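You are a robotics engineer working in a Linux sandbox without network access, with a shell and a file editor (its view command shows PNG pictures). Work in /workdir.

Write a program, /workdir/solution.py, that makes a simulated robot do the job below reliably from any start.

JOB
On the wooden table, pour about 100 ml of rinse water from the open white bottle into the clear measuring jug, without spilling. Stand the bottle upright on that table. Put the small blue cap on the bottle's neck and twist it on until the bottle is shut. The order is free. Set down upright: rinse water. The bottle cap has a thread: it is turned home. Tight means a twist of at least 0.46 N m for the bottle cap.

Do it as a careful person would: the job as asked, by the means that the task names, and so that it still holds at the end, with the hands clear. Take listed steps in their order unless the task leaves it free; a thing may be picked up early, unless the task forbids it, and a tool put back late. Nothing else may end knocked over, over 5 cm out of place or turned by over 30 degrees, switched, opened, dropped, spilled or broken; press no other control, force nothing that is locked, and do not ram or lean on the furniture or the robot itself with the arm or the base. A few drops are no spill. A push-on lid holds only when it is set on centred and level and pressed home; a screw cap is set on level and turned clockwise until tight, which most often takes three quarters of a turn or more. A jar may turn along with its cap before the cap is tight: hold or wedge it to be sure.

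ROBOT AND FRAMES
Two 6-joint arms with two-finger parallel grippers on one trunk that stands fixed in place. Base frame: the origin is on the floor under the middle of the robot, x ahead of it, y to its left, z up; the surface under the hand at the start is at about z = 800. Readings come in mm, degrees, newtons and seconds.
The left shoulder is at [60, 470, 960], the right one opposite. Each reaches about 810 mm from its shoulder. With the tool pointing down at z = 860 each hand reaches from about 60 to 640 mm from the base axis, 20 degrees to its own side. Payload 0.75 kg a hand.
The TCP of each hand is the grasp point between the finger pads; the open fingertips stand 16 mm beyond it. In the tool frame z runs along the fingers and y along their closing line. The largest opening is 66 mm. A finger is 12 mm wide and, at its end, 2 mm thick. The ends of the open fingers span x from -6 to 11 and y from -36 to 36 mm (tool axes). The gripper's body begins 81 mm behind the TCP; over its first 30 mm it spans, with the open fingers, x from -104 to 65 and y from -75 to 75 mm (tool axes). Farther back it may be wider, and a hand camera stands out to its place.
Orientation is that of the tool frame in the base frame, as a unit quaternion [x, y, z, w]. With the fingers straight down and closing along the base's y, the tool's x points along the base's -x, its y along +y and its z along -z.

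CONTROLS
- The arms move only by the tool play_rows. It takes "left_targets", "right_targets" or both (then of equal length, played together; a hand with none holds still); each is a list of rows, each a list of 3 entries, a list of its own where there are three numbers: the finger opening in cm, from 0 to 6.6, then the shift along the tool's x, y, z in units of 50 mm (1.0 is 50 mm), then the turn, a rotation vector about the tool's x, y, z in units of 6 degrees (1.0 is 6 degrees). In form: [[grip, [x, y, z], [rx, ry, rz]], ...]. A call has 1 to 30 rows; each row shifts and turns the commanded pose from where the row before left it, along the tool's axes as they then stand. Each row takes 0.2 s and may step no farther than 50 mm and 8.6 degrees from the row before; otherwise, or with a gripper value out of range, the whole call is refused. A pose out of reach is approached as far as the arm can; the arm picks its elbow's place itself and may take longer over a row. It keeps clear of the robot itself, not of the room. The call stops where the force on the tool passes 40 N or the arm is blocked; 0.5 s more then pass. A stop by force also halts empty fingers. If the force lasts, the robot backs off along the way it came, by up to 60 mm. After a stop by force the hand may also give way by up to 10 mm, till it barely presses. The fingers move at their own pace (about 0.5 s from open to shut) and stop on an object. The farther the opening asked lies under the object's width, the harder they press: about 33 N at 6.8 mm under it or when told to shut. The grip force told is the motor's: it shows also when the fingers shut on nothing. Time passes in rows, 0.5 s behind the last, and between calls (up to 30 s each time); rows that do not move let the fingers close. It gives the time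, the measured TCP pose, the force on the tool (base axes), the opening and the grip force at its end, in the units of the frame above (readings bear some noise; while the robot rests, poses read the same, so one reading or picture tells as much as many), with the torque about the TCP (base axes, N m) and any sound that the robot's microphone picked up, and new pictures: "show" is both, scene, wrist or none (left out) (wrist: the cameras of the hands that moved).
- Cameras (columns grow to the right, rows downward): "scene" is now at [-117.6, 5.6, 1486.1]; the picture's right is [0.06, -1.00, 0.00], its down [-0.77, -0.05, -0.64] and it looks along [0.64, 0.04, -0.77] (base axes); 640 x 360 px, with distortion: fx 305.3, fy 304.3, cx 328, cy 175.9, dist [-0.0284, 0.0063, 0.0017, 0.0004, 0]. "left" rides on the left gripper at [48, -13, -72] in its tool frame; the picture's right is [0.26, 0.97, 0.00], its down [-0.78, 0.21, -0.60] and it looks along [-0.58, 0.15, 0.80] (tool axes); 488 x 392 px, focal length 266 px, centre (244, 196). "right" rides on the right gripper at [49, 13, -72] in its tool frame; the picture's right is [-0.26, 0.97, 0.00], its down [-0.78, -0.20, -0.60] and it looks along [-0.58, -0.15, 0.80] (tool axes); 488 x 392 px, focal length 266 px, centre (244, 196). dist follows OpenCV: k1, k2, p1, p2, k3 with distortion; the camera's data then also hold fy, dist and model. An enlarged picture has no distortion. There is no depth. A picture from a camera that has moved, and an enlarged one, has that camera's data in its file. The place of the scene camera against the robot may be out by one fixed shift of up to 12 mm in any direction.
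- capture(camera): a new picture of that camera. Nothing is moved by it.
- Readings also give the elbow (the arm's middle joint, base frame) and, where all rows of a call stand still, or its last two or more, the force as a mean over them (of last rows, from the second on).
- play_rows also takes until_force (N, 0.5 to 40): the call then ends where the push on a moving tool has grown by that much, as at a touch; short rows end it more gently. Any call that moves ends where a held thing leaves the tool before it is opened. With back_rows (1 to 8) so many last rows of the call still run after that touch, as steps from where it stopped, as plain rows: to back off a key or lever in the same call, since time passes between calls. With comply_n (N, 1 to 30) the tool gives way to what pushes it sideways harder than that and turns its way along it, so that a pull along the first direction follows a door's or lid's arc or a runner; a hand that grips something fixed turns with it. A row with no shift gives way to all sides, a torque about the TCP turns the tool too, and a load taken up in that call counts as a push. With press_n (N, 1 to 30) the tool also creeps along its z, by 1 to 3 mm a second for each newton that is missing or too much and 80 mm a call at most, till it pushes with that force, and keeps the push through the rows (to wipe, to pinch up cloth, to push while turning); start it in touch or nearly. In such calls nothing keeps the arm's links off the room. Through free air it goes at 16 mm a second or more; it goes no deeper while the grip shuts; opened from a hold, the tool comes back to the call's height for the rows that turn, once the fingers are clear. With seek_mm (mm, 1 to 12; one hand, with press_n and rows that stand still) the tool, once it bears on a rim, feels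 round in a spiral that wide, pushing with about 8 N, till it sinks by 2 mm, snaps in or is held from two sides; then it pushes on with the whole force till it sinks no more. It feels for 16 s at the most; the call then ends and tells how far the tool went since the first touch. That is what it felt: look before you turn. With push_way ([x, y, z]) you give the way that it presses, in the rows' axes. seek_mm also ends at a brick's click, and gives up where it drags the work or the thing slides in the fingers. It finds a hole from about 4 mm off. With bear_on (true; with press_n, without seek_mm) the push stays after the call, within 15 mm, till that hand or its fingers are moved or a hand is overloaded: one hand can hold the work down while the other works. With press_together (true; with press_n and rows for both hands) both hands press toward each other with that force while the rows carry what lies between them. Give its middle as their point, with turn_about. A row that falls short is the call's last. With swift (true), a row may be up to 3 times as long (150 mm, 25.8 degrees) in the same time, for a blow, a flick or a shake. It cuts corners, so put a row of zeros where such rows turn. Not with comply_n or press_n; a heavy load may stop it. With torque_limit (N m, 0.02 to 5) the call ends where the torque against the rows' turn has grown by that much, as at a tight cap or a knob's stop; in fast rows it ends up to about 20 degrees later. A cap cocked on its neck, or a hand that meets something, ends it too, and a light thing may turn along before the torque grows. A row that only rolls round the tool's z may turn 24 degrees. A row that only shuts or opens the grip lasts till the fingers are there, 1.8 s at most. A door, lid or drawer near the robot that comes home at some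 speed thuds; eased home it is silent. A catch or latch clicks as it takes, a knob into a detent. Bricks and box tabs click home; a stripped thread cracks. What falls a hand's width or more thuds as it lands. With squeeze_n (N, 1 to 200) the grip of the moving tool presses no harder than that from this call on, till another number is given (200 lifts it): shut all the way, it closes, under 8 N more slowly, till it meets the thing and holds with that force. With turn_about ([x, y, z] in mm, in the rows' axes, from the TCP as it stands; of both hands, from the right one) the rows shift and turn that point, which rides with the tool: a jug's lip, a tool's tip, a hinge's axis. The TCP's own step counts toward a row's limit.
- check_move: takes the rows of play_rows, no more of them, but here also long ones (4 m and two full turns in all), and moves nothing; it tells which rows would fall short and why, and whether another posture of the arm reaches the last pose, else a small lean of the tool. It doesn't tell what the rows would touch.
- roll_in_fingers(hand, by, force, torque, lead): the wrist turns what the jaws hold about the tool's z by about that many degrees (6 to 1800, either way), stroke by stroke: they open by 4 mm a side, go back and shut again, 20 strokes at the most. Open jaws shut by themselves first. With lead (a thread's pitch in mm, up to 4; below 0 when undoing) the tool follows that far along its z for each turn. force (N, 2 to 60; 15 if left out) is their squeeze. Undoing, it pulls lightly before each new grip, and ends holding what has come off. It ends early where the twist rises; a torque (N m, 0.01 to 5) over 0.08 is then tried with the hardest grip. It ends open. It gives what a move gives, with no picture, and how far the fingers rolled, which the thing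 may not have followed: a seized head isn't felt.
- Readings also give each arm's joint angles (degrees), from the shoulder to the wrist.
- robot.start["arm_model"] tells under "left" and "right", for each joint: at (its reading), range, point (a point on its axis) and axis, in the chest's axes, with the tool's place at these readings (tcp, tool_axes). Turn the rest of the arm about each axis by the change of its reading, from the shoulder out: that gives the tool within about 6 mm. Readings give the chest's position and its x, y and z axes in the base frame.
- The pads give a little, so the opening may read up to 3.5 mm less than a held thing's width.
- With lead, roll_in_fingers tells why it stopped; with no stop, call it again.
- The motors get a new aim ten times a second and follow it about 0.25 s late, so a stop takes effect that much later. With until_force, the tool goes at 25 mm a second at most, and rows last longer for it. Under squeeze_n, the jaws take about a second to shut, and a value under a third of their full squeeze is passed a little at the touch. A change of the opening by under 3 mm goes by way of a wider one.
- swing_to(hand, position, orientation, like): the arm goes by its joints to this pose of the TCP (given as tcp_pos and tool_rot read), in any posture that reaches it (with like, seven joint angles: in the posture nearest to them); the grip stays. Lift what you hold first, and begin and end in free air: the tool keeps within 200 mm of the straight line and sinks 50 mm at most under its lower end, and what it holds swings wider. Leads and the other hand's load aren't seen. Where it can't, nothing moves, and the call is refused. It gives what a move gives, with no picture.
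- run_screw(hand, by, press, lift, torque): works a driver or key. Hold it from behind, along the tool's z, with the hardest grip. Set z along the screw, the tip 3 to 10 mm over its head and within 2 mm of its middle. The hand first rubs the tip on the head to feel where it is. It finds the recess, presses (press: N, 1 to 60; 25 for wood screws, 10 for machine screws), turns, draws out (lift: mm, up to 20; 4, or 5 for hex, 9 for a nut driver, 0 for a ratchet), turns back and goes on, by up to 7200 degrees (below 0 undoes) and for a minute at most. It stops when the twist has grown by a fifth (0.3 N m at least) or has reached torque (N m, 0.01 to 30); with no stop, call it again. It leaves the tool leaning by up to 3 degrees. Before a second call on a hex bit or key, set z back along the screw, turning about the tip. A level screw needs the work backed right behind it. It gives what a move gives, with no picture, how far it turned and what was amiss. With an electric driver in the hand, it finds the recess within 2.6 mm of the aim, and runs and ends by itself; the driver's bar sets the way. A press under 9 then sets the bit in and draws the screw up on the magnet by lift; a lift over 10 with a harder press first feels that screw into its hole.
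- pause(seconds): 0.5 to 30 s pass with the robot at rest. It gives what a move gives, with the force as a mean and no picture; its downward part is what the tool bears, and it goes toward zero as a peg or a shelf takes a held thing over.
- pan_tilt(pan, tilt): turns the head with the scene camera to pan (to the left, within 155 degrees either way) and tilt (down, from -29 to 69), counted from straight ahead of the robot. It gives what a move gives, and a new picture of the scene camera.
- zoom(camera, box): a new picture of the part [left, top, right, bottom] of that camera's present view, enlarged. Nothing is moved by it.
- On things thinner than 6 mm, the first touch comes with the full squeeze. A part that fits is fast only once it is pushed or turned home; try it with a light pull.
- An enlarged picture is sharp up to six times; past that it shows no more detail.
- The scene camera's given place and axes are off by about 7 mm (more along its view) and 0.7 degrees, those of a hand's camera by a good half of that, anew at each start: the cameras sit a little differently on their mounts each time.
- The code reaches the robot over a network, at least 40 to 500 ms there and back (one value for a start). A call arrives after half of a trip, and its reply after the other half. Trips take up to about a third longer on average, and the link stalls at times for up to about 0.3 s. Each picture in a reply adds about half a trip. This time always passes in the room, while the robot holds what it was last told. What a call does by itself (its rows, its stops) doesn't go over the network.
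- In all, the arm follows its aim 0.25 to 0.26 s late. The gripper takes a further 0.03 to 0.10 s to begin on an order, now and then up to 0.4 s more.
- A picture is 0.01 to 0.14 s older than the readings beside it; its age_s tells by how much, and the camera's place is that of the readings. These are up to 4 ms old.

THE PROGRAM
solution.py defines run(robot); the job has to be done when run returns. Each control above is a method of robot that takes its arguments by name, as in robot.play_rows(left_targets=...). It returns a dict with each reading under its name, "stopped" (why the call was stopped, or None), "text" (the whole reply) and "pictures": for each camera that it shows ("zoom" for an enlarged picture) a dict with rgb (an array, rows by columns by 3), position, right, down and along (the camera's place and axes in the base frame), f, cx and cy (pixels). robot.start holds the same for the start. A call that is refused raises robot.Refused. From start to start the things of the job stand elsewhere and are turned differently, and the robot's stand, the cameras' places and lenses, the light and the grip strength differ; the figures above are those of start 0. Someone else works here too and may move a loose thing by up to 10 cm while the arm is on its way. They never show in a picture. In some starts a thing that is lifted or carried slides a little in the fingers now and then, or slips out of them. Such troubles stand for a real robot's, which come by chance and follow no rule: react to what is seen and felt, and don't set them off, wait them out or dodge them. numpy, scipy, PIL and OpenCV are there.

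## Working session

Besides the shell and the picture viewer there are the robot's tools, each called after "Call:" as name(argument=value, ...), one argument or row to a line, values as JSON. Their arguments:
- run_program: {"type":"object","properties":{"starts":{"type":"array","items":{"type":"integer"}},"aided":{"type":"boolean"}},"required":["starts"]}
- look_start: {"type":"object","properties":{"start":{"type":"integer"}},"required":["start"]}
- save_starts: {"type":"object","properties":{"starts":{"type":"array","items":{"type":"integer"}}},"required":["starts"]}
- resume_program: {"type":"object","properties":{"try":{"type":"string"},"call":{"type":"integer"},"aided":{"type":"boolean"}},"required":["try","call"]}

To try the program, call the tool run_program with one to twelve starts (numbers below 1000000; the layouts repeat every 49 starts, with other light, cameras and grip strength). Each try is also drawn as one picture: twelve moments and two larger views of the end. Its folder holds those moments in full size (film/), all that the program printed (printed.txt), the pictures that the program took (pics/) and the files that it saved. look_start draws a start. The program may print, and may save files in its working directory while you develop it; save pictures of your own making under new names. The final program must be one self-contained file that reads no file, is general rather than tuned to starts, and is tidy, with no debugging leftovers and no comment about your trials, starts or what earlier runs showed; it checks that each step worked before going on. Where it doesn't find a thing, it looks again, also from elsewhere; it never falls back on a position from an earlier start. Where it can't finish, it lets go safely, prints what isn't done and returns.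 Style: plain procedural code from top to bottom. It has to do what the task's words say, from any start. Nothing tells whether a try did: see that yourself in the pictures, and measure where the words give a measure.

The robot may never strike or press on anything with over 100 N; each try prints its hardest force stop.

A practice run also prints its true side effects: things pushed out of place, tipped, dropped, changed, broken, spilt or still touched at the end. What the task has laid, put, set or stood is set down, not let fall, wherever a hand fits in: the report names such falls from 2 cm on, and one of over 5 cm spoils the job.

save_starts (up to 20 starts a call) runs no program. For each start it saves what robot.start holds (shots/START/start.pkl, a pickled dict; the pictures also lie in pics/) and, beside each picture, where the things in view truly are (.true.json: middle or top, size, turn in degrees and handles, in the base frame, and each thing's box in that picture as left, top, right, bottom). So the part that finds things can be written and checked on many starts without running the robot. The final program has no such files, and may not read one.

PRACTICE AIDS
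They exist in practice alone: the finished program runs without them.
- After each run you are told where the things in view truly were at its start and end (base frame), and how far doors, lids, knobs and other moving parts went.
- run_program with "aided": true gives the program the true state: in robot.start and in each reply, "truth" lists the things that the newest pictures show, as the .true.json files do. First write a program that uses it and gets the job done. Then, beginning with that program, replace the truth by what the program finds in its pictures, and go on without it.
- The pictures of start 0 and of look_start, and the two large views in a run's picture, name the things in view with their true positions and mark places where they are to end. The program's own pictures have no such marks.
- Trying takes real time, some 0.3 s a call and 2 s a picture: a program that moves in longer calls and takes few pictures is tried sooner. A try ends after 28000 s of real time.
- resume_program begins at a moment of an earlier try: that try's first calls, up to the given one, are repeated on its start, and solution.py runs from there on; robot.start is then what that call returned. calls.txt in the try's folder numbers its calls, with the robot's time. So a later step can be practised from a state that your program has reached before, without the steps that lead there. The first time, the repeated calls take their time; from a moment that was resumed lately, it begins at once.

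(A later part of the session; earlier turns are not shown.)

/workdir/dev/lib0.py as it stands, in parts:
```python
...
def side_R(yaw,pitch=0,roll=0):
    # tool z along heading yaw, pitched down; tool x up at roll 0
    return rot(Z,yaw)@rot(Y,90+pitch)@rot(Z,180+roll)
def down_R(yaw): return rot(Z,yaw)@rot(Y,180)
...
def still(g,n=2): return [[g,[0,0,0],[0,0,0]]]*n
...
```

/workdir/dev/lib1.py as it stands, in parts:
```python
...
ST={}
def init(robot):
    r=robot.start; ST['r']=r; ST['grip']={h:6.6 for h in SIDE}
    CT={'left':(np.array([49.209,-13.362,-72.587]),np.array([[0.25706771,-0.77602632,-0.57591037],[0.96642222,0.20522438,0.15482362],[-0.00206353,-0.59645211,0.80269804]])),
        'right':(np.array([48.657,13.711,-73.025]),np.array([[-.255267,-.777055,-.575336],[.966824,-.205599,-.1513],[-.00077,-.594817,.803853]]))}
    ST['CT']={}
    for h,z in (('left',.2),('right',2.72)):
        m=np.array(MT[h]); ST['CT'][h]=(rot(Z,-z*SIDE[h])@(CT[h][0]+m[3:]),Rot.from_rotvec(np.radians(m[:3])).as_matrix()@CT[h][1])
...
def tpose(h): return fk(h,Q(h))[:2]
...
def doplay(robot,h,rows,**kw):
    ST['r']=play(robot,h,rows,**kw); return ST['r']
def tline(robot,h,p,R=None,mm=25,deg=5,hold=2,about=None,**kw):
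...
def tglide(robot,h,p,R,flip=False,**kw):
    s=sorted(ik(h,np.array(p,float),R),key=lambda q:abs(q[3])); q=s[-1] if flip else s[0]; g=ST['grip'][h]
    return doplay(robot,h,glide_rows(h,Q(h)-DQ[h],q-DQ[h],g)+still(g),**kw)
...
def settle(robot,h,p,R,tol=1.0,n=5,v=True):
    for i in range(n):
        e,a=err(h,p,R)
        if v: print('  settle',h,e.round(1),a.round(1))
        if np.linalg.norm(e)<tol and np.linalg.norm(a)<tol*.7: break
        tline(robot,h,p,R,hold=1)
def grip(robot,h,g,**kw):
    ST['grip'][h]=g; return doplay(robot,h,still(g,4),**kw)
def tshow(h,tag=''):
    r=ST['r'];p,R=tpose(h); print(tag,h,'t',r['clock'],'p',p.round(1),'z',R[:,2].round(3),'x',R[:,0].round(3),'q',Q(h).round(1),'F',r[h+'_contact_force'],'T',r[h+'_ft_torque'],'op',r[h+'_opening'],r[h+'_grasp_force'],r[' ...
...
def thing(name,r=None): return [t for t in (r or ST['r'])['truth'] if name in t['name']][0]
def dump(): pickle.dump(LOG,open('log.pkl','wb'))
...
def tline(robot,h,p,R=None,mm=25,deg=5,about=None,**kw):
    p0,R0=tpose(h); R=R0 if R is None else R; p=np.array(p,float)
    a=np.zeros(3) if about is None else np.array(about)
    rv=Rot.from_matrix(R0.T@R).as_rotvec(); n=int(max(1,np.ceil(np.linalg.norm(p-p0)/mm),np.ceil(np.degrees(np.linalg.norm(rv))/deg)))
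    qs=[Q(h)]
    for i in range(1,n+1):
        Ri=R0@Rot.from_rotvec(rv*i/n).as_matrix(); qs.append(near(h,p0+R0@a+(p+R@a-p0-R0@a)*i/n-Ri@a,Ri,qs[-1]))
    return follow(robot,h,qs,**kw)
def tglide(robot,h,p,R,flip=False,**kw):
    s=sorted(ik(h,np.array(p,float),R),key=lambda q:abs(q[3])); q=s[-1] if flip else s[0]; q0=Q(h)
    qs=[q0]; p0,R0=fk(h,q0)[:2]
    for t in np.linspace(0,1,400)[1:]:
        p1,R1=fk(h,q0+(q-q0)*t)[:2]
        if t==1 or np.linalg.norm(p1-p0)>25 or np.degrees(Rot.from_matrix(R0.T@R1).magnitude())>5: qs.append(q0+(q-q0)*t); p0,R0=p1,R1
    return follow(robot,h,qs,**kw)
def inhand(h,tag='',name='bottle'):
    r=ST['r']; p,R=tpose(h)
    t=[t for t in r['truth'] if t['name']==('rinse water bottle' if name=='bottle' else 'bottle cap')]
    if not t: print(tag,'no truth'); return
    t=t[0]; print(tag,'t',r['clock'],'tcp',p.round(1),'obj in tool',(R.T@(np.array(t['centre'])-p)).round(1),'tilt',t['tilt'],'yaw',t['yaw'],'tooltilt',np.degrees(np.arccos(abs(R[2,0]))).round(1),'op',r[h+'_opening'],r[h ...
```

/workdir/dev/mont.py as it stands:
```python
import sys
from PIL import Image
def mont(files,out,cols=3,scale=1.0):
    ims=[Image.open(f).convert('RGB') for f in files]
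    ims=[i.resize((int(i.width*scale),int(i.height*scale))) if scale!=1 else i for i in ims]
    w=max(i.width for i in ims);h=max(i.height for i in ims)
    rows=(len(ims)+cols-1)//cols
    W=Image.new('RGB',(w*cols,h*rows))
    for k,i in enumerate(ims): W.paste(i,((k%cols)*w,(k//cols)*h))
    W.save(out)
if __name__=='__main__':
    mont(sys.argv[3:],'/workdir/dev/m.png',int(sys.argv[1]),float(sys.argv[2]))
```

Call:
resume_program(
  try="runs/009_start0",
  call=21,
  aided=true,
)

```text
start 0: the program ran to its end; ended at 128 s after 48 calls; force stops 1, the hardest at 40 N; side effects: water bottle tipped; water bottle is still touched; picture: runs/012_start0/film.png
truly, at the start (base frame, mm): rinse water bottle middle [464.0, 37.0, 894.0], turned -25.0 degrees; measuring jug middle [719.0, -169.0, 872.0], turned -81.0 degrees; ring stand top [850.0, 50.0, 800.0], turned -90.0 degrees; bottle cap middle [420.0, 180.0, 808.0], turned -90.0 degrees
truly, at the end (base frame, mm): rinse water bottle middle [655.0, -96.0, 998.0], turned -50.0 degrees; measuring jug middle [719.0, -169.0, 872.0], turned -81.0 degrees; ring stand top [850.0, 50.0, 800.0], turned -90.0 degrees; bottle cap middle [420.0, 180.0, 808.0], turned -90.0 degrees
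4] obj in tool [-76.4  -1.7   3.5] tilt 0 yaw -25.0 tooltilt 0.2 op 31.7 32.7 None 
lift t 67.0 tcp [462.   33.6 970.4] obj in tool [-76.3  -1.4   5.4] tilt 1 yaw -25.0 tooltilt 1.7 op 31.7 33.2 None 
lift t 69.6 tcp [ 462.    32.2 1005.2] obj in tool [-76.2  -1.7   6.1] tilt 1 yaw -25.0 tooltilt 0.8 op 31.7 33.0 None 
lift t 71.7 tcp [ 462.8   33.3 1010.7] obj in tool [-75.5  -1.7   6. ] tilt 1 yaw -25.0 tooltilt 2.2 op 31.7 32.4 None 
STOP stopped in row 8 (right hand): the force on the tool passed its limit at 40 N (the readings are from after the stop) (hand on the other arm); the commanded pose is now the measured one
lift t 73.9 tcp [ 462.9   34.5 1009.7] obj in tool [-76.5  -1.5   6.2] tilt 2 yaw -25.0 tooltilt 3.7 op 31.7 33.2 stopped in row 8 (right hand): the force on the tool passed its limit at 40 N (the readings are from after the stop) (hand on the other arm); the commanded pose is now the measured one 
carry t 75.9 tcp [ 496.2   14.5 1011.7] obj in tool [-76.6  -1.5   4.8] tilt 0 yaw -30.0 tooltilt 1.4 op 31.5 33.1 None 
carry t 78.0 tcp [ 532.1   -3.  1025.8] obj in tool [-75.7  -2.7   4.7] tilt 0 yaw -36.0 tooltilt 1.6 op 31.5 33.0 None 
carry t 80.0 tcp [ 563.3  -21.3 1052.8] obj in tool [-74.7  -2.3   4.4] tilt 1 yaw -41.0 tooltilt 1.1 op 31.5 33.3 None 
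carry t 82.1 tcp [ 591.8  -39.3 1082.5] obj in tool [-74.5  -2.2   3.7] tilt 2 yaw -46.0 tooltilt 0.2 op 31.5 33.1 None 
carry t 83.9 tcp [ 622.   -58.5 1109.9] obj in tool [-78.9  -1.4   1.2] tilt 3 yaw -52.0 tooltilt 0.8 op 29.8 32.6 None 
45 t 87.4 tcp [ 695.6 -139.8 1080.7] obj in tool [-85.   -2.1  -1.7] tilt 43 yaw -51.0 tooltilt 44.0 op 28.5 32.8 None 
60 t 91.8 tcp [ 702.2 -147.2 1029.9] obj in tool [-85.   -1.6  -2. ] tilt 59 yaw -49.0 tooltilt 59.4 op 28.5 33.7 None 
68 t 95.3 tcp [ 702.  -147.3 1018.2] obj in tool [-85.   -1.3  -2.1] tilt 68 yaw -49.0 tooltilt 68.3 op 28.5 33.1 None 
72 t 98.2 tcp [ 703.5 -151.1 1013.4] obj in tool [-86.4  -1.   -2.3] tilt 72 yaw -50.0 tooltilt 72.3 op 28.5 32.8 None 
75 t 101.3 tcp [ 703.9 -149.3 1015.7] obj in tool [-86.9  -1.7  -1.9] tilt 74 yaw -49.0 tooltilt 75.1 op 28.5 33.3 None 
78 t 104.4 tcp [ 704.3 -149.8 1017.1] obj in tool [-86.8  -1.2  -2.3] tilt 77 yaw -47.0 tooltilt 77.9 op 28.5 32.9 None 
81 t 107.7 tcp [ 702.2 -149.9 1010.9] obj in tool [-87.4  -0.5  -1.7] tilt 80 yaw -52.0 tooltilt 81.2 op 28.5 32.7 None 
84 t 110.8 tcp [ 702.5 -150.5 1013.5] obj in tool [-87.4  -0.5  -2. ] tilt 84 yaw -48.0 tooltilt 84.8 op 28.5 32.8 None
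```

```bash
cd /workdir; d=$(ls -d runs/* | tail -1); head -20 $d/printed.txt | cut -c1-150
```

```text
  settle right [-1.8 -2.5 -6.2] [ 1.  -0.4  0. ]
  settle right [ 0.1  0.7 -7.6] [-0.9  0.6  0.1]
  settle right [ 1.3 -0.2 -1.6] [-0.1  0.1  0.1]
  settle right [ 1.4 -1.1  0.6] [ 0.1  0.1 -0.1]
  settle right [ 0.7 -0.4  2.6] [ 0.4 -0.6 -0.1]
grip t 65.0 tcp [463.   32.8 970.4] obj in tool [-76.4  -1.7   3.5] tilt 0 yaw -25.0 tooltilt 0.2 op 31.7 32.7 None 
lift t 67.0 tcp [462.   33.6 970.4] obj in tool [-76.3  -1.4   5.4] tilt 1 yaw -25.0 tooltilt 1.7 op 31.7 33.2 None 
lift t 69.6 tcp [ 462.    32.2 1005.2] obj in tool [-76.2  -1.7   6.1] tilt 1 yaw -25.0 tooltilt 0.8 op 31.7 33.0 None 
lift t 71.7 tcp [ 462.8   33.3 1010.7] obj in tool [-75.5  -1.7   6. ] tilt 1 yaw -25.0 tooltilt 2.2 op 31.7 32.4 None 
STOP stopped in row 8 (right hand): the force on the tool passed its limit at 40 N (the readings are from after the stop) (hand on the other arm); the
lift t 73.9 tcp [ 462.9   34.5 1009.7] obj in tool [-76.5  -1.5   6.2] tilt 2 yaw -25.0 tooltilt 3.7 op 31.7 33.2 stopped in row 8 (right hand): the f
carry t 75.9 tcp [ 496.2   14.5 1011.7] obj in tool [-76.6  -1.5   4.8] tilt 0 yaw -30.0 tooltilt 1.4 op 31.5 33.1 None 
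carry t 78.0 tcp [ 532.1   -3.  1025.8] obj in tool [-75.7  -2.7   4.7] tilt 0 yaw -36.0 tooltilt 1.6 op 31.5 33.0 None 
carry t 80.0 tcp [ 563.3  -21.3 1052.8] obj in tool [-74.7  -2.3   4.4] tilt 1 yaw -41.0 tooltilt 1.1 op 31.5 33.3 None 
carry t 82.1 tcp [ 591.8  -39.3 1082.5] obj in tool [-74.5  -2.2   3.7] tilt 2 yaw -46.0 tooltilt 0.2 op 31.5 33.1 None 
carry t 83.9 tcp [ 622.   -58.5 1109.9] obj in tool [-78.9  -1.4   1.2] tilt 3 yaw -52.0 tooltilt 0.8 op 29.8 32.6 None 
45 t 87.4 tcp [ 695.6 -139.8 1080.7] obj in tool [-85.   -2.1  -1.7] tilt 43 yaw -51.0 tooltilt 44.0 op 28.5 32.8 None 
60 t 91.8 tcp [ 702.2 -147.2 1029.9] obj in tool [-85.   -1.6  -2. ] tilt 59 yaw -49.0 tooltilt 59.4 op 28.5 33.7 None 
68 t 95.3 tcp [ 702.  -147.3 1018.2] obj in tool [-85.   -1.3  -2.1] tilt 68 yaw -49.0 tooltilt 68.3 op 28.5 33.1 None 
72 t 98.2 tcp [ 703.5 -151.1 1013.4] obj in tool [-86.4  -1.   -2.3] tilt 72 yaw -50.0 tooltilt 72.3 op 28.5 32.8 None 
```

```bash
cd /workdir; d=$(ls -d runs/* | tail -1); ls $d/pics | grep png | tail -17 | tr '\n' ' '; python3 dev/mont.py 4 .9 $(ls $d/pics/*.png | tail -16 | sed -n '3,6p;9,12p;13,16p')
```

```text
043_scene.png 062_right.png 063_zoom.png 065_right.png 066_zoom.png 069_right.png 070_zoom.png 072_right.png 073_zoom.png 076_right.png 077_zoom.png 079_right.png 080_zoom.png 083_right.png 084_zoom.png 087_zoom.png 088_zoom.png 
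```

View /workdir/dev/m.png

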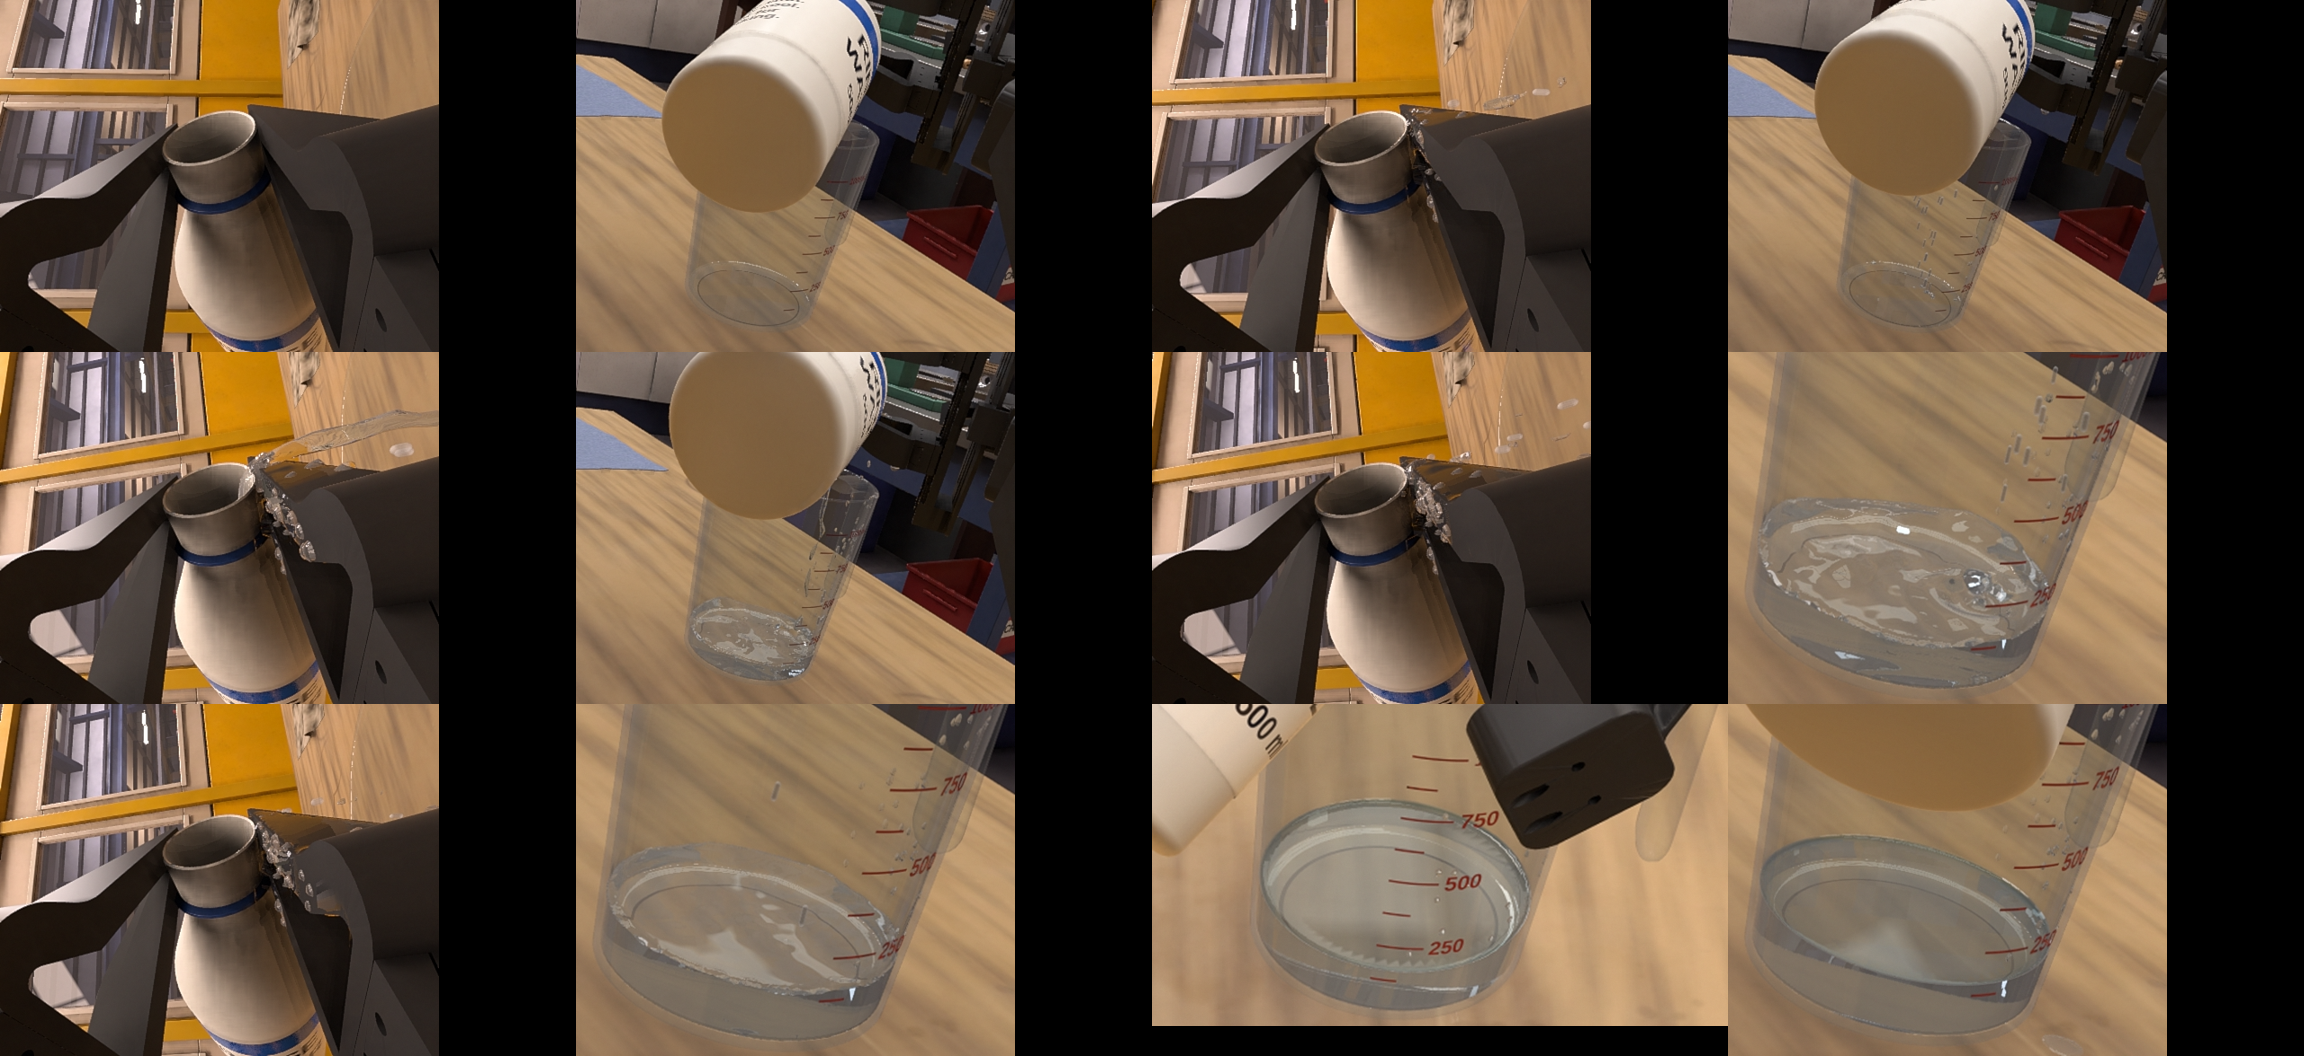

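```bash
cd /workdir
cat > dev/e8.py <<'E'
import time
def run(robot):
    init(robot); h='right'; ST['grip'][h]=0; t0=time.time()
    ST['scene']=robot.capture(camera='scene')['pictures']['scene']
    tline(robot,'left',tpose('left')[0]+[-70,130,90])
    C=np.array([420.,180,800]); Rc=down_R(-39)
    tglide(robot,'left',[300,350,1150],down_R(-27))
    S=np.array([370.,80,800]); R=side_R(72)
    p=tpose(h)[0]; tline(robot,h,p+[0,0,25],mm=8); inhand(h,'lift')
    tline(robot,h,S+[0,0,195],R,mm=10); settle(robot,h,S+[0,0,190],R,v=False); inhand(h,'carry')
    for i in range(4):
        tline(robot,h,S+[0,0,180-5*i],R,mm=3); inhand(h,'down'); tshow(h)
        if tpose(h)[0][2]>S[2]+180-5*i+4: break
    grip(robot,h,6.6); inhand(h,'open'); print('wall',time.time()-t0)
    B=np.array(thing('water')['centre']); B[2]=800
    p=B+[0,0,153]-R[:,2]*2; tline(robot,h,p,R,mm=8); settle(robot,h,p,R,v=False); inhand(h,'low')
    grip(robot,h,0,show='wrist'); inhand(h,'hold'); tshow(h)
    ST['r']=robot.pause(seconds=2); inhand(h,'hold'); tshow(h)
    h='left'
    tline(robot,h,[420,230,1100],Rc); tline(robot,h,C+[0,20,120],Rc);  tline(robot,h,C+[0,0,50],Rc); settle(robot,h,C+[0,0,45],Rc,v=False)
    robot.capture(camera='left')
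    tline(robot,h,C+[0,0,22],Rc,mm=6); settle(robot,h,C+[0,0,20],Rc)
    grip(robot,h,0,show='both'); inhand(h,'cap','cap')
    tline(robot,h,C+[0,30,100],Rc,mm=12); tline(robot,h,C+[0,30,240],Rc,mm=20); inhand(h,'cap','cap')
    B=np.array(thing('water')['centre']); B[2]=800; Rc=down_R(-51)
    tline(robot,h,B+[0,0,235],Rc,mm=15);  settle(robot,h,B+[0,0,220],Rc); 
    ST['r']=doplay(robot,h,still(0,1),show='both'); inhand(h,'cap','cap'); robot.capture(camera='right')
    print('wall',time.time()-t0)
    dump()
E
cat dev/lib0.py dev/lib1.py dev/e8.py > solution.py
```

```text
(no output)
```

Call:
resume_program(
  try="runs/009_start0",
  call=21,
  aided=true,
)

```text
start 0: the program ran to its end; ended at 119 s after 50 calls; force stops 1, the hardest at 40 N; side effects: water bottle is still touched; picture: runs/013_start0/film.png
truly, at the start (base frame, mm): rinse water bottle middle [464.0, 37.0, 894.0], turned -25.0 degrees; measuring jug middle [719.0, -169.0, 872.0], turned -81.0 degrees; ring stand top [850.0, 50.0, 800.0], turned -90.0 degrees; bottle cap middle [420.0, 180.0, 808.0], turned -90.0 degrees
truly, at the end (base frame, mm): rinse water bottle middle [360.0, 57.0, 896.0], turned -11.0 degrees; measuring jug middle [719.0, -169.0, 872.0], turned -81.0 degrees; bottle cap middle [503.0, 195.0, 819.0], turned 96.0 degrees
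9 973.8] obj in tool [-78.8  -1.4   3.2] tilt 2 yaw -19.0 tooltilt 0.5 op 30.2 33.0 None 
 right t 66.2 p [370.9  79.9 973.8] z [0.31  0.951 0.009] x [-0.006 -0.008  1.   ] q [  55.3   33.9   98.8  -23.5  -45.7 -163.1] F [2.4, 2.0, 4.4] T [-0.46, 0.09, -0.01] op 30.2 33.0 None []
down t 67.8 tcp [370.2  80.3 973.8] obj in tool [-78.9   0.4   2.1] tilt 2 yaw -19.0 tooltilt 1.4 op 30.2 33.2 None 
 right t 67.8 p [370.2  80.3 973.8] z [0.31  0.95  0.025] x [-0.01  -0.023  1.   ] q [  55.4   34.3   98.8  -22.9  -46.9 -163.6] F [-0.4, -2.2, 8.3] T [-0.38, 0.21, -0.02] op 30.2 33.2 None []
open t 69.5 tcp [369.7  80.8 968.8] obj in tool [-74.9   1.6   4.8] tilt 0 yaw -19.0 tooltilt 0.9 op 65.7 0.1 None 
wall 32.122563123703
low t 76.6 tcp [373.6  84.1 952.8] obj in tool [-58.8  -1.2   1.9] tilt 0 yaw -19.0 tooltilt 0.3 op 65.7 0.0 None 
hold t 78.2 tcp [374.1  83.7 952.7] obj in tool [-58.7  -2.4   2.2] tilt 1 yaw -19.0 tooltilt 0.7 op 47.3 31.9 None 
 right t 78.2 p [374.1  83.7 952.7] z [ 0.313  0.95  -0.006] x [-0.009  0.009  1.   ] q [  55.3   36.9   97.5  -23.   -46.4 -164.4] F [-0.4, -0.1, -1.0] T [-0.17, 0.06, -0.08] op 47.3 31.9 None []
hold t 80.9 tcp [374.1  84.1 954.4] obj in tool [-59.4  -2.4   1.6] tilt 2 yaw -20.0 tooltilt 0.8 op 47.1 31.1 None 
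 right t 80.9 p [374.1  84.1 954.4] z [ 0.312  0.95  -0.003] x [-0.012  0.007  1.   ] q [  55.3   36.8   97.4  -23.1  -46.4 -164.4] F [2.3, 1.6, 0.0] T [-0.11, 0.01, -0.02] op 47.1 31.1 None []
  settle left [ 10.4  11.6 -10.8] [ 0.3 -0.1  1.5]
STOP stopped in row 2 (left hand): the force on the tool passed its limit at 40 N (the readings are from after the stop); the commanded pose is now the measured one
  settle left [2.1 2.7 4.2] [ 0.1 -0.4  0.7]
  settle left [  5.9   6.3 -12.8] [ 0.5 -0.   0.5]
  settle left [ -2.    2.8 -12.8] [0.7 1.2 0. ]
  settle left [-1.9  0.7 -5.5] [ 0.4  0.5 -0.4]
cap t 103.0 tcp [420.4 181.3 817.8] obj in tool [-56.3  61.6  -1.3] tilt 90 yaw -78.0 tooltilt 89.8 op 0.0 25.7 None 
cap t 108.6 tcp [ 421.6  211.9 1042.9] obj in tool [-73.4  38.4 224. ] tilt 90 yaw 96.0 tooltilt 89.8 op 0.0 25.6 None 
  settle left [ -1.8  -1.6 -15.4] [-0.7  0.5 -0.1]
  settle left [-1.6  0.9  1. ] [-0.2  0.3  0. ]
  settle left [-0.5  1.2  0.6] [ 0.   0.1 -0.3]
  settle left [ 0.4  1.6 -1.2] [ 0.4 -0.   0.2]
  settle left [ 1.7 -2.2  0.6] [-0.3 -0.4 -0.1]
cap t 118.2 tcp [ 359.4   57.9 1022.5] obj in tool [ 17.3 197.3 204. ] tilt 90 yaw 96.0 tooltilt 89.8 op 0.0 25.4 None 
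wall 82.51198267936707
```

```bash
cd /workdir; d=$(ls -d runs/* | tail -1); head -9 $d/printed.txt | cut -c1-200;  python3 dev/mont.py 4 .9 $(ls $d/pics/*.png | tail -7)
```

```text
lift t 52.8 tcp [462.3  36.  989.9] obj in tool [-78.9  -1.4   2.3] tilt 1 yaw -25.0 tooltilt 2.1 op 30.2 33.3 None 
carry t 61.4 tcp [371.6  79.1 989.1] obj in tool [-80.1  -0.8   4. ] tilt 1 yaw -19.0 tooltilt 0.1 op 30.2 32.5 None 
down t 63.3 tcp [370.9  80.2 979.6] obj in tool [-79.6  -0.5   3.5] tilt 2 yaw -19.0 tooltilt 0.4 op 30.2 33.0 None 
 right t 63.3 p [370.9  80.2 979.6] z [0.313 0.95  0.002] x [ 0.006 -0.004  1.   ] q [  55.4   33.    98.7  -23.7  -44.3 -162.1] F [-0.6, -0.6, 2.3] T [-0.41, 0.14, 0.03] op 30.2 33.0 None []
down t 64.7 tcp [371.4  80.  973.9] obj in tool [-78.9  -0.5   4. ] tilt 2 yaw -19.0 tooltilt 0.1 op 30.2 33.3 None 
 right t 64.7 p [371.4  80.  973.9] z [0.312 0.95  0.   ] x [ 0.002 -0.001  1.   ] q [  55.3   33.7   98.7  -23.7  -44.9 -162.6] F [-2.3, -1.7, 2.0] T [-0.31, 0.27, -0.16] op 30.2 33.3 None []
down t 66.2 tcp [370.9  79.9 973.8] obj in tool [-78.8  -1.4   3.2] tilt 2 yaw -19.0 tooltilt 0.5 op 30.2 33.0 None 
 right t 66.2 p [370.9  79.9 973.8] z [0.31  0.951 0.009] x [-0.006 -0.008  1.   ] q [  55.3   33.9   98.8  -23.5  -45.7 -163.1] F [2.4, 2.0, 4.4] T [-0.46, 0.09, -0.01] op 30.2 33.0 None []
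down t 67.8 tcp [370.2  80.3 973.8] obj in tool [-78.9   0.4   2.1] tilt 2 yaw -19.0 tooltilt 1.4 op 30.2 33.2 None 
```

View /workdir/dev/m.png

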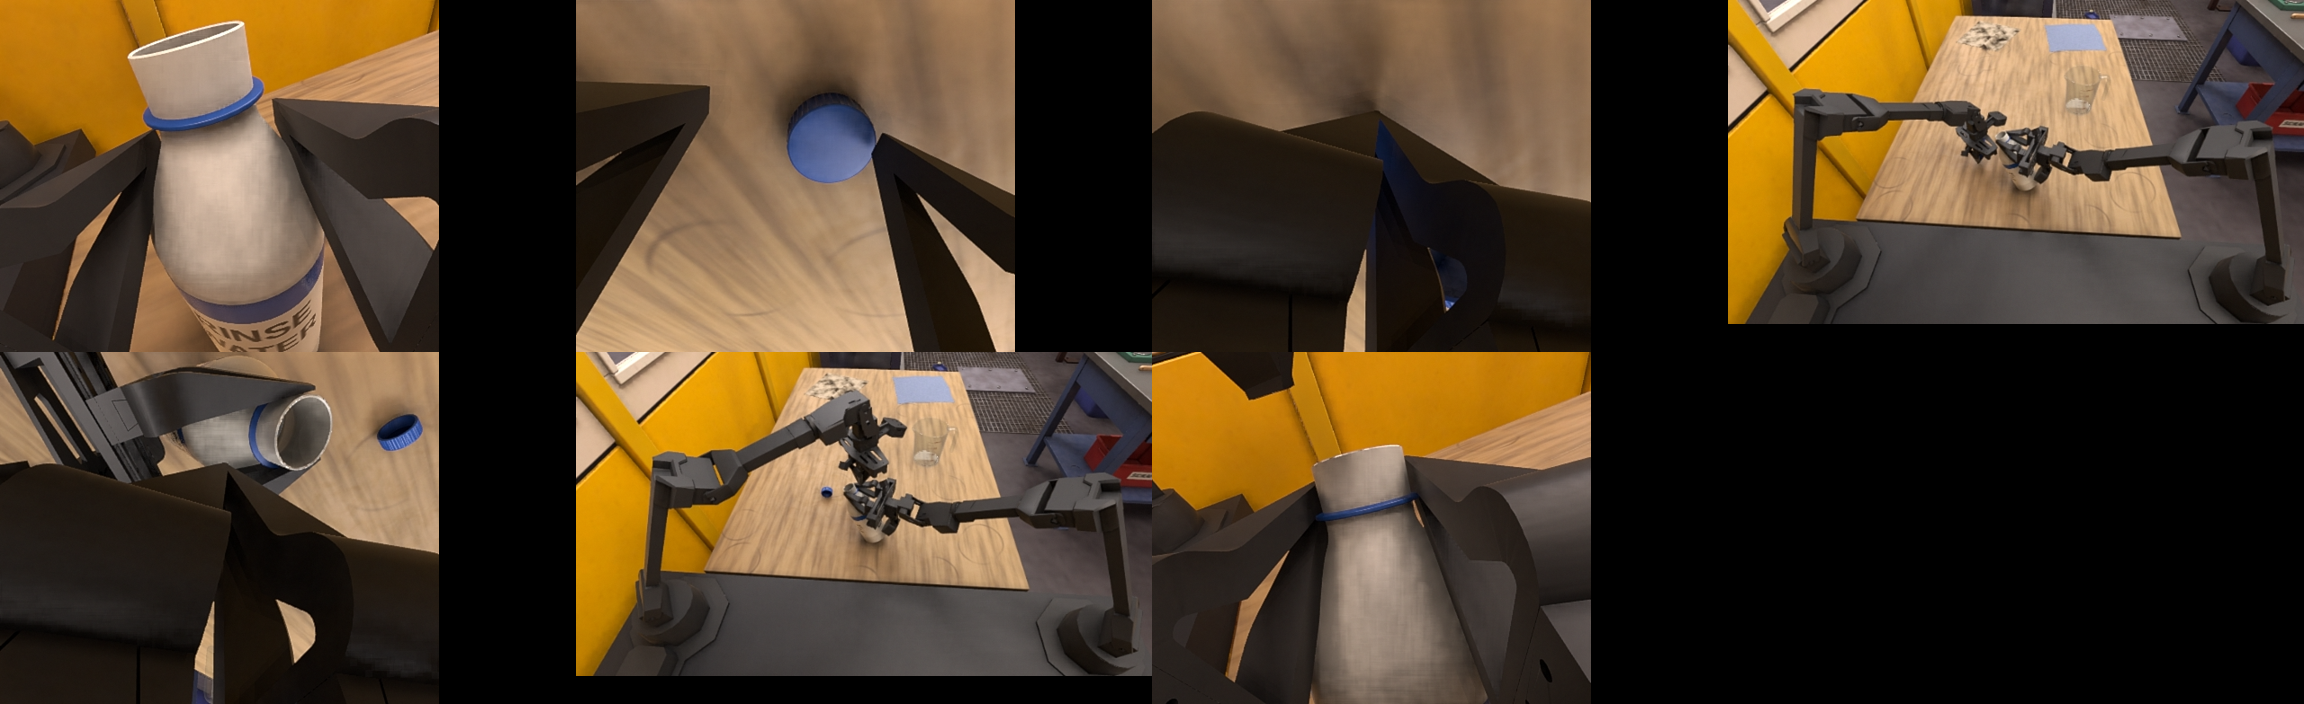

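```bash
cd /workdir; cat > dev/e8.py <<'E'
import time
def run(robot):
    init(robot); h='right'; ST['grip'][h]=0; t0=time.time()
    ST['scene']=robot.capture(camera='scene')['pictures']['scene']
    tline(robot,'left',tpose('left')[0]+[-70,130,90])
    C=np.array([420.,180,800]); Rc=down_R(20)
    tglide(robot,'left',[330,330,1130],Rc)
    h='left'; grip(robot,h,5.6)
    tline(robot,h,C+[-20,60,130],Rc);  tline(robot,h,C+[0,0,55],Rc,mm=12); settle(robot,h,C+[0,0,45],Rc)
    robot.capture(camera='left')
    tline(robot,h,C+[0,0,23],Rc,mm=5); settle(robot,h,C+[0,0,20],Rc)
    grip(robot,h,0,show='both'); inhand(h,'cap','cap')
    tline(robot,h,C+[-10,30,100],Rc,mm=12); tline(robot,h,[330,300,1060],down_R(-40),mm=20); inhand(h,'cap','cap')
    h='right'
    S=np.array([370.,80,800]); R=side_R(72)
    p=tpose(h)[0]; tline(robot,h,p+[0,0,25],mm=8); inhand(h,'lift')
    tline(robot,h,S+[0,0,195],R,mm=10); settle(robot,h,S+[0,0,190],R,v=False); inhand(h,'carry')
    tline(robot,h,S+[0,0,171],R,mm=3); inhand(h,'down')
    grip(robot,h,6.6); inhand(h,'open'); print('wall',time.time()-t0)
    B=np.array(thing('water')['centre']); B[2]=800
    p=B+[0,0,150]-R[:,2]*0; tline(robot,h,p+[0,0,5],R,mm=4); settle(robot,h,p,R); inhand(h,'low')
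    grip(robot,h,0,show='wrist'); inhand(h,'hold')
    ST['r']=robot.pause(seconds=2); inhand(h,'hold')
    h='left'
    B=np.array(thing('water')['centre']); B[2]=800; Rc=down_R(-51)
    tline(robot,h,B+[0,0,235],Rc,mm=15);  settle(robot,h,B+[0,0,215],Rc); 
    ST['r']=doplay(robot,h,still(0,1),show='both'); inhand(h,'cap','cap'); robot.capture(camera='right'); inhand('right')
    print('wall',time.time()-t0)
    dump()
E
cat dev/lib0.py dev/lib1.py dev/e8.py > solution.py
```

```text
(no output)
```

Call:
resume_program(
  try="runs/009_start0",
  call=21,
  aided=true,
)

```text
start 0: the program ran to its end; ended at 118 s after 47 calls; force stops 0; side effects: water bottle is still touched; water bottle/cap is still touched; picture: runs/014_start0/film.png
truly, at the start (base frame, mm): rinse water bottle middle [464.0, 37.0, 894.0], turned -25.0 degrees; measuring jug middle [719.0, -169.0, 872.0], turned -81.0 degrees; ring stand top [850.0, 50.0, 800.0], turned -90.0 degrees; bottle cap middle [420.0, 180.0, 808.0], turned -90.0 degrees
truly, at the end (base frame, mm): rinse water bottle middle [368.0, 90.0, 894.0], turned -19.0 degrees; measuring jug middle [719.0, -169.0, 872.0], turned -81.0 degrees; ring stand top [850.0, 50.0, 800.0], turned -90.0 degrees; bottle cap middle [367.0, 88.0, 1002.0], turned -153.0 degrees
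  settle left [ -1.9   2.6 -10.5] [-0.1  0.2 -0.4]
  settle left [-2.6  3.3 -0.7] [0.4 0.5 0.1]
  settle left [-2.1  0.1 -0.2] [-0.1  0.1  0.2]
  settle left [ 0.8 -0.   1.6] [-0.1 -0.3 -0.4]
  settle left [ 0.6 -0.7  2.2] [-0.1 -0.1  0.2]
  settle left [-0.1  1.1 -4.2] [ 0.5  0.3 -0. ]
  settle left [ 0.4 -1.   1.5] [ 0.1 -0.3 -0.1]
  settle left [-0.8 -1.6  0.6] [-0.3  0.1 -0.2]
  settle left [-1.4  0.3 -0.3] [0.1 0.1 0.1]
  settle left [-1.9  0.6 -0.7] [-0.   0.3  0.1]
cap t 74.1 tcp [419.3 179.9 820.2] obj in tool [ 0.  -2.1 12.2] tilt 0 yaw -90.0 tooltilt 89.8 op 36.3 33.4 None 
cap t 80.4 tcp [ 328.2  300.2 1062.7] obj in tool [ 0.2 -0.2 15.7] tilt 4 yaw -143.0 tooltilt 89.5 op 36.0 32.9 None 
lift t 82.2 tcp [462.8  35.5 988.2] obj in tool [-78.2  -1.5   2.9] tilt 1 yaw -25.0 tooltilt 2.4 op 30.2 33.4 None 
carry t 90.8 tcp [371.4  79.4 987.9] obj in tool [-83.9  -2.5   3.3] tilt 2 yaw -20.0 tooltilt 0.3 op 28.8 32.8 None 
down t 93.1 tcp [368.8  81.3 978.4] obj in tool [-83.5  -0.7   2.4] tilt 3 yaw -20.0 tooltilt 0.9 op 28.8 32.7 None 
open t 94.7 tcp [368.9  80.9 978.2] obj in tool [-84.3  -2.1   6.4] tilt 0 yaw -20.0 tooltilt 0.9 op 65.7 0.1 None 
wall 60.51371145248413
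  settle right [  1.8  -2.2 -10.5] [-0.8  0.4  0. ]
  settle right [ 2.2 -2.7 -3.6] [-0.5  0.5 -0.2]
  settle right [-1.4  1.2  1.2] [ 0.2 -0.  -0.2]
  settle right [-2.9  2.   1.7] [ 0.1 -0.4  0.3]
  settle right [0.6 0.  1.6] [ 0.2 -0.1  0. ]
low t 102.5 tcp [368.5  88.9 949.2] obj in tool [-55.2   0.5   0.2] tilt 0 yaw -20.0 tooltilt 0.0 op 65.7 0.1 None 
hold t 104.2 tcp [368.9  89.2 951. ] obj in tool [-57.   -1.1  -0.7] tilt 0 yaw -19.0 tooltilt 0.4 op 49.4 32.9 None 
hold t 107.0 tcp [369.2  89.5 951.4] obj in tool [-57.4  -1.2  -1. ] tilt 0 yaw -19.0 tooltilt 0.3 op 49.4 32.8 None 
  settle left [  1.2  -2.3 -16. ] [-1.3 -0.2 -0. ]
  settle left [-0.4  0.8  1.8] [-0.5  0.2 -0. ]
  settle left [0.3 0.8 1.6] [-0.1 -0.  -0. ]
  settle left [1.3 0.1 1.5] [-0.2 -0.2 -0. ]
  settle left [-0.7 -0.7 -0.6] [-0.1  0.   0.4]
cap t 117.2 tcp [ 367.5   88.9 1016.4] obj in tool [-0.4 -0.9 14.4] tilt 10 yaw -153.0 tooltilt 89.9 op 36.0 32.7 None 
 t 117.2 tcp [369.1  89.5 951. ] obj in tool [-57.   -1.5   0. ] tilt 0 yaw -19.0 tooltilt 0.3 op 49.2 33.0 None 
wall 86.72033047676086
```

```bash
cd /workdir; d=$(ls -d runs/* | tail -1); python3 dev/mont.py 4 .9 $(ls $d/pics/*.png | tail -7); tail -3 $d/calls.txt
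```

```text
66 116.3 s play_rows
67 117.2 s play_rows
68 117.5 s capture
```

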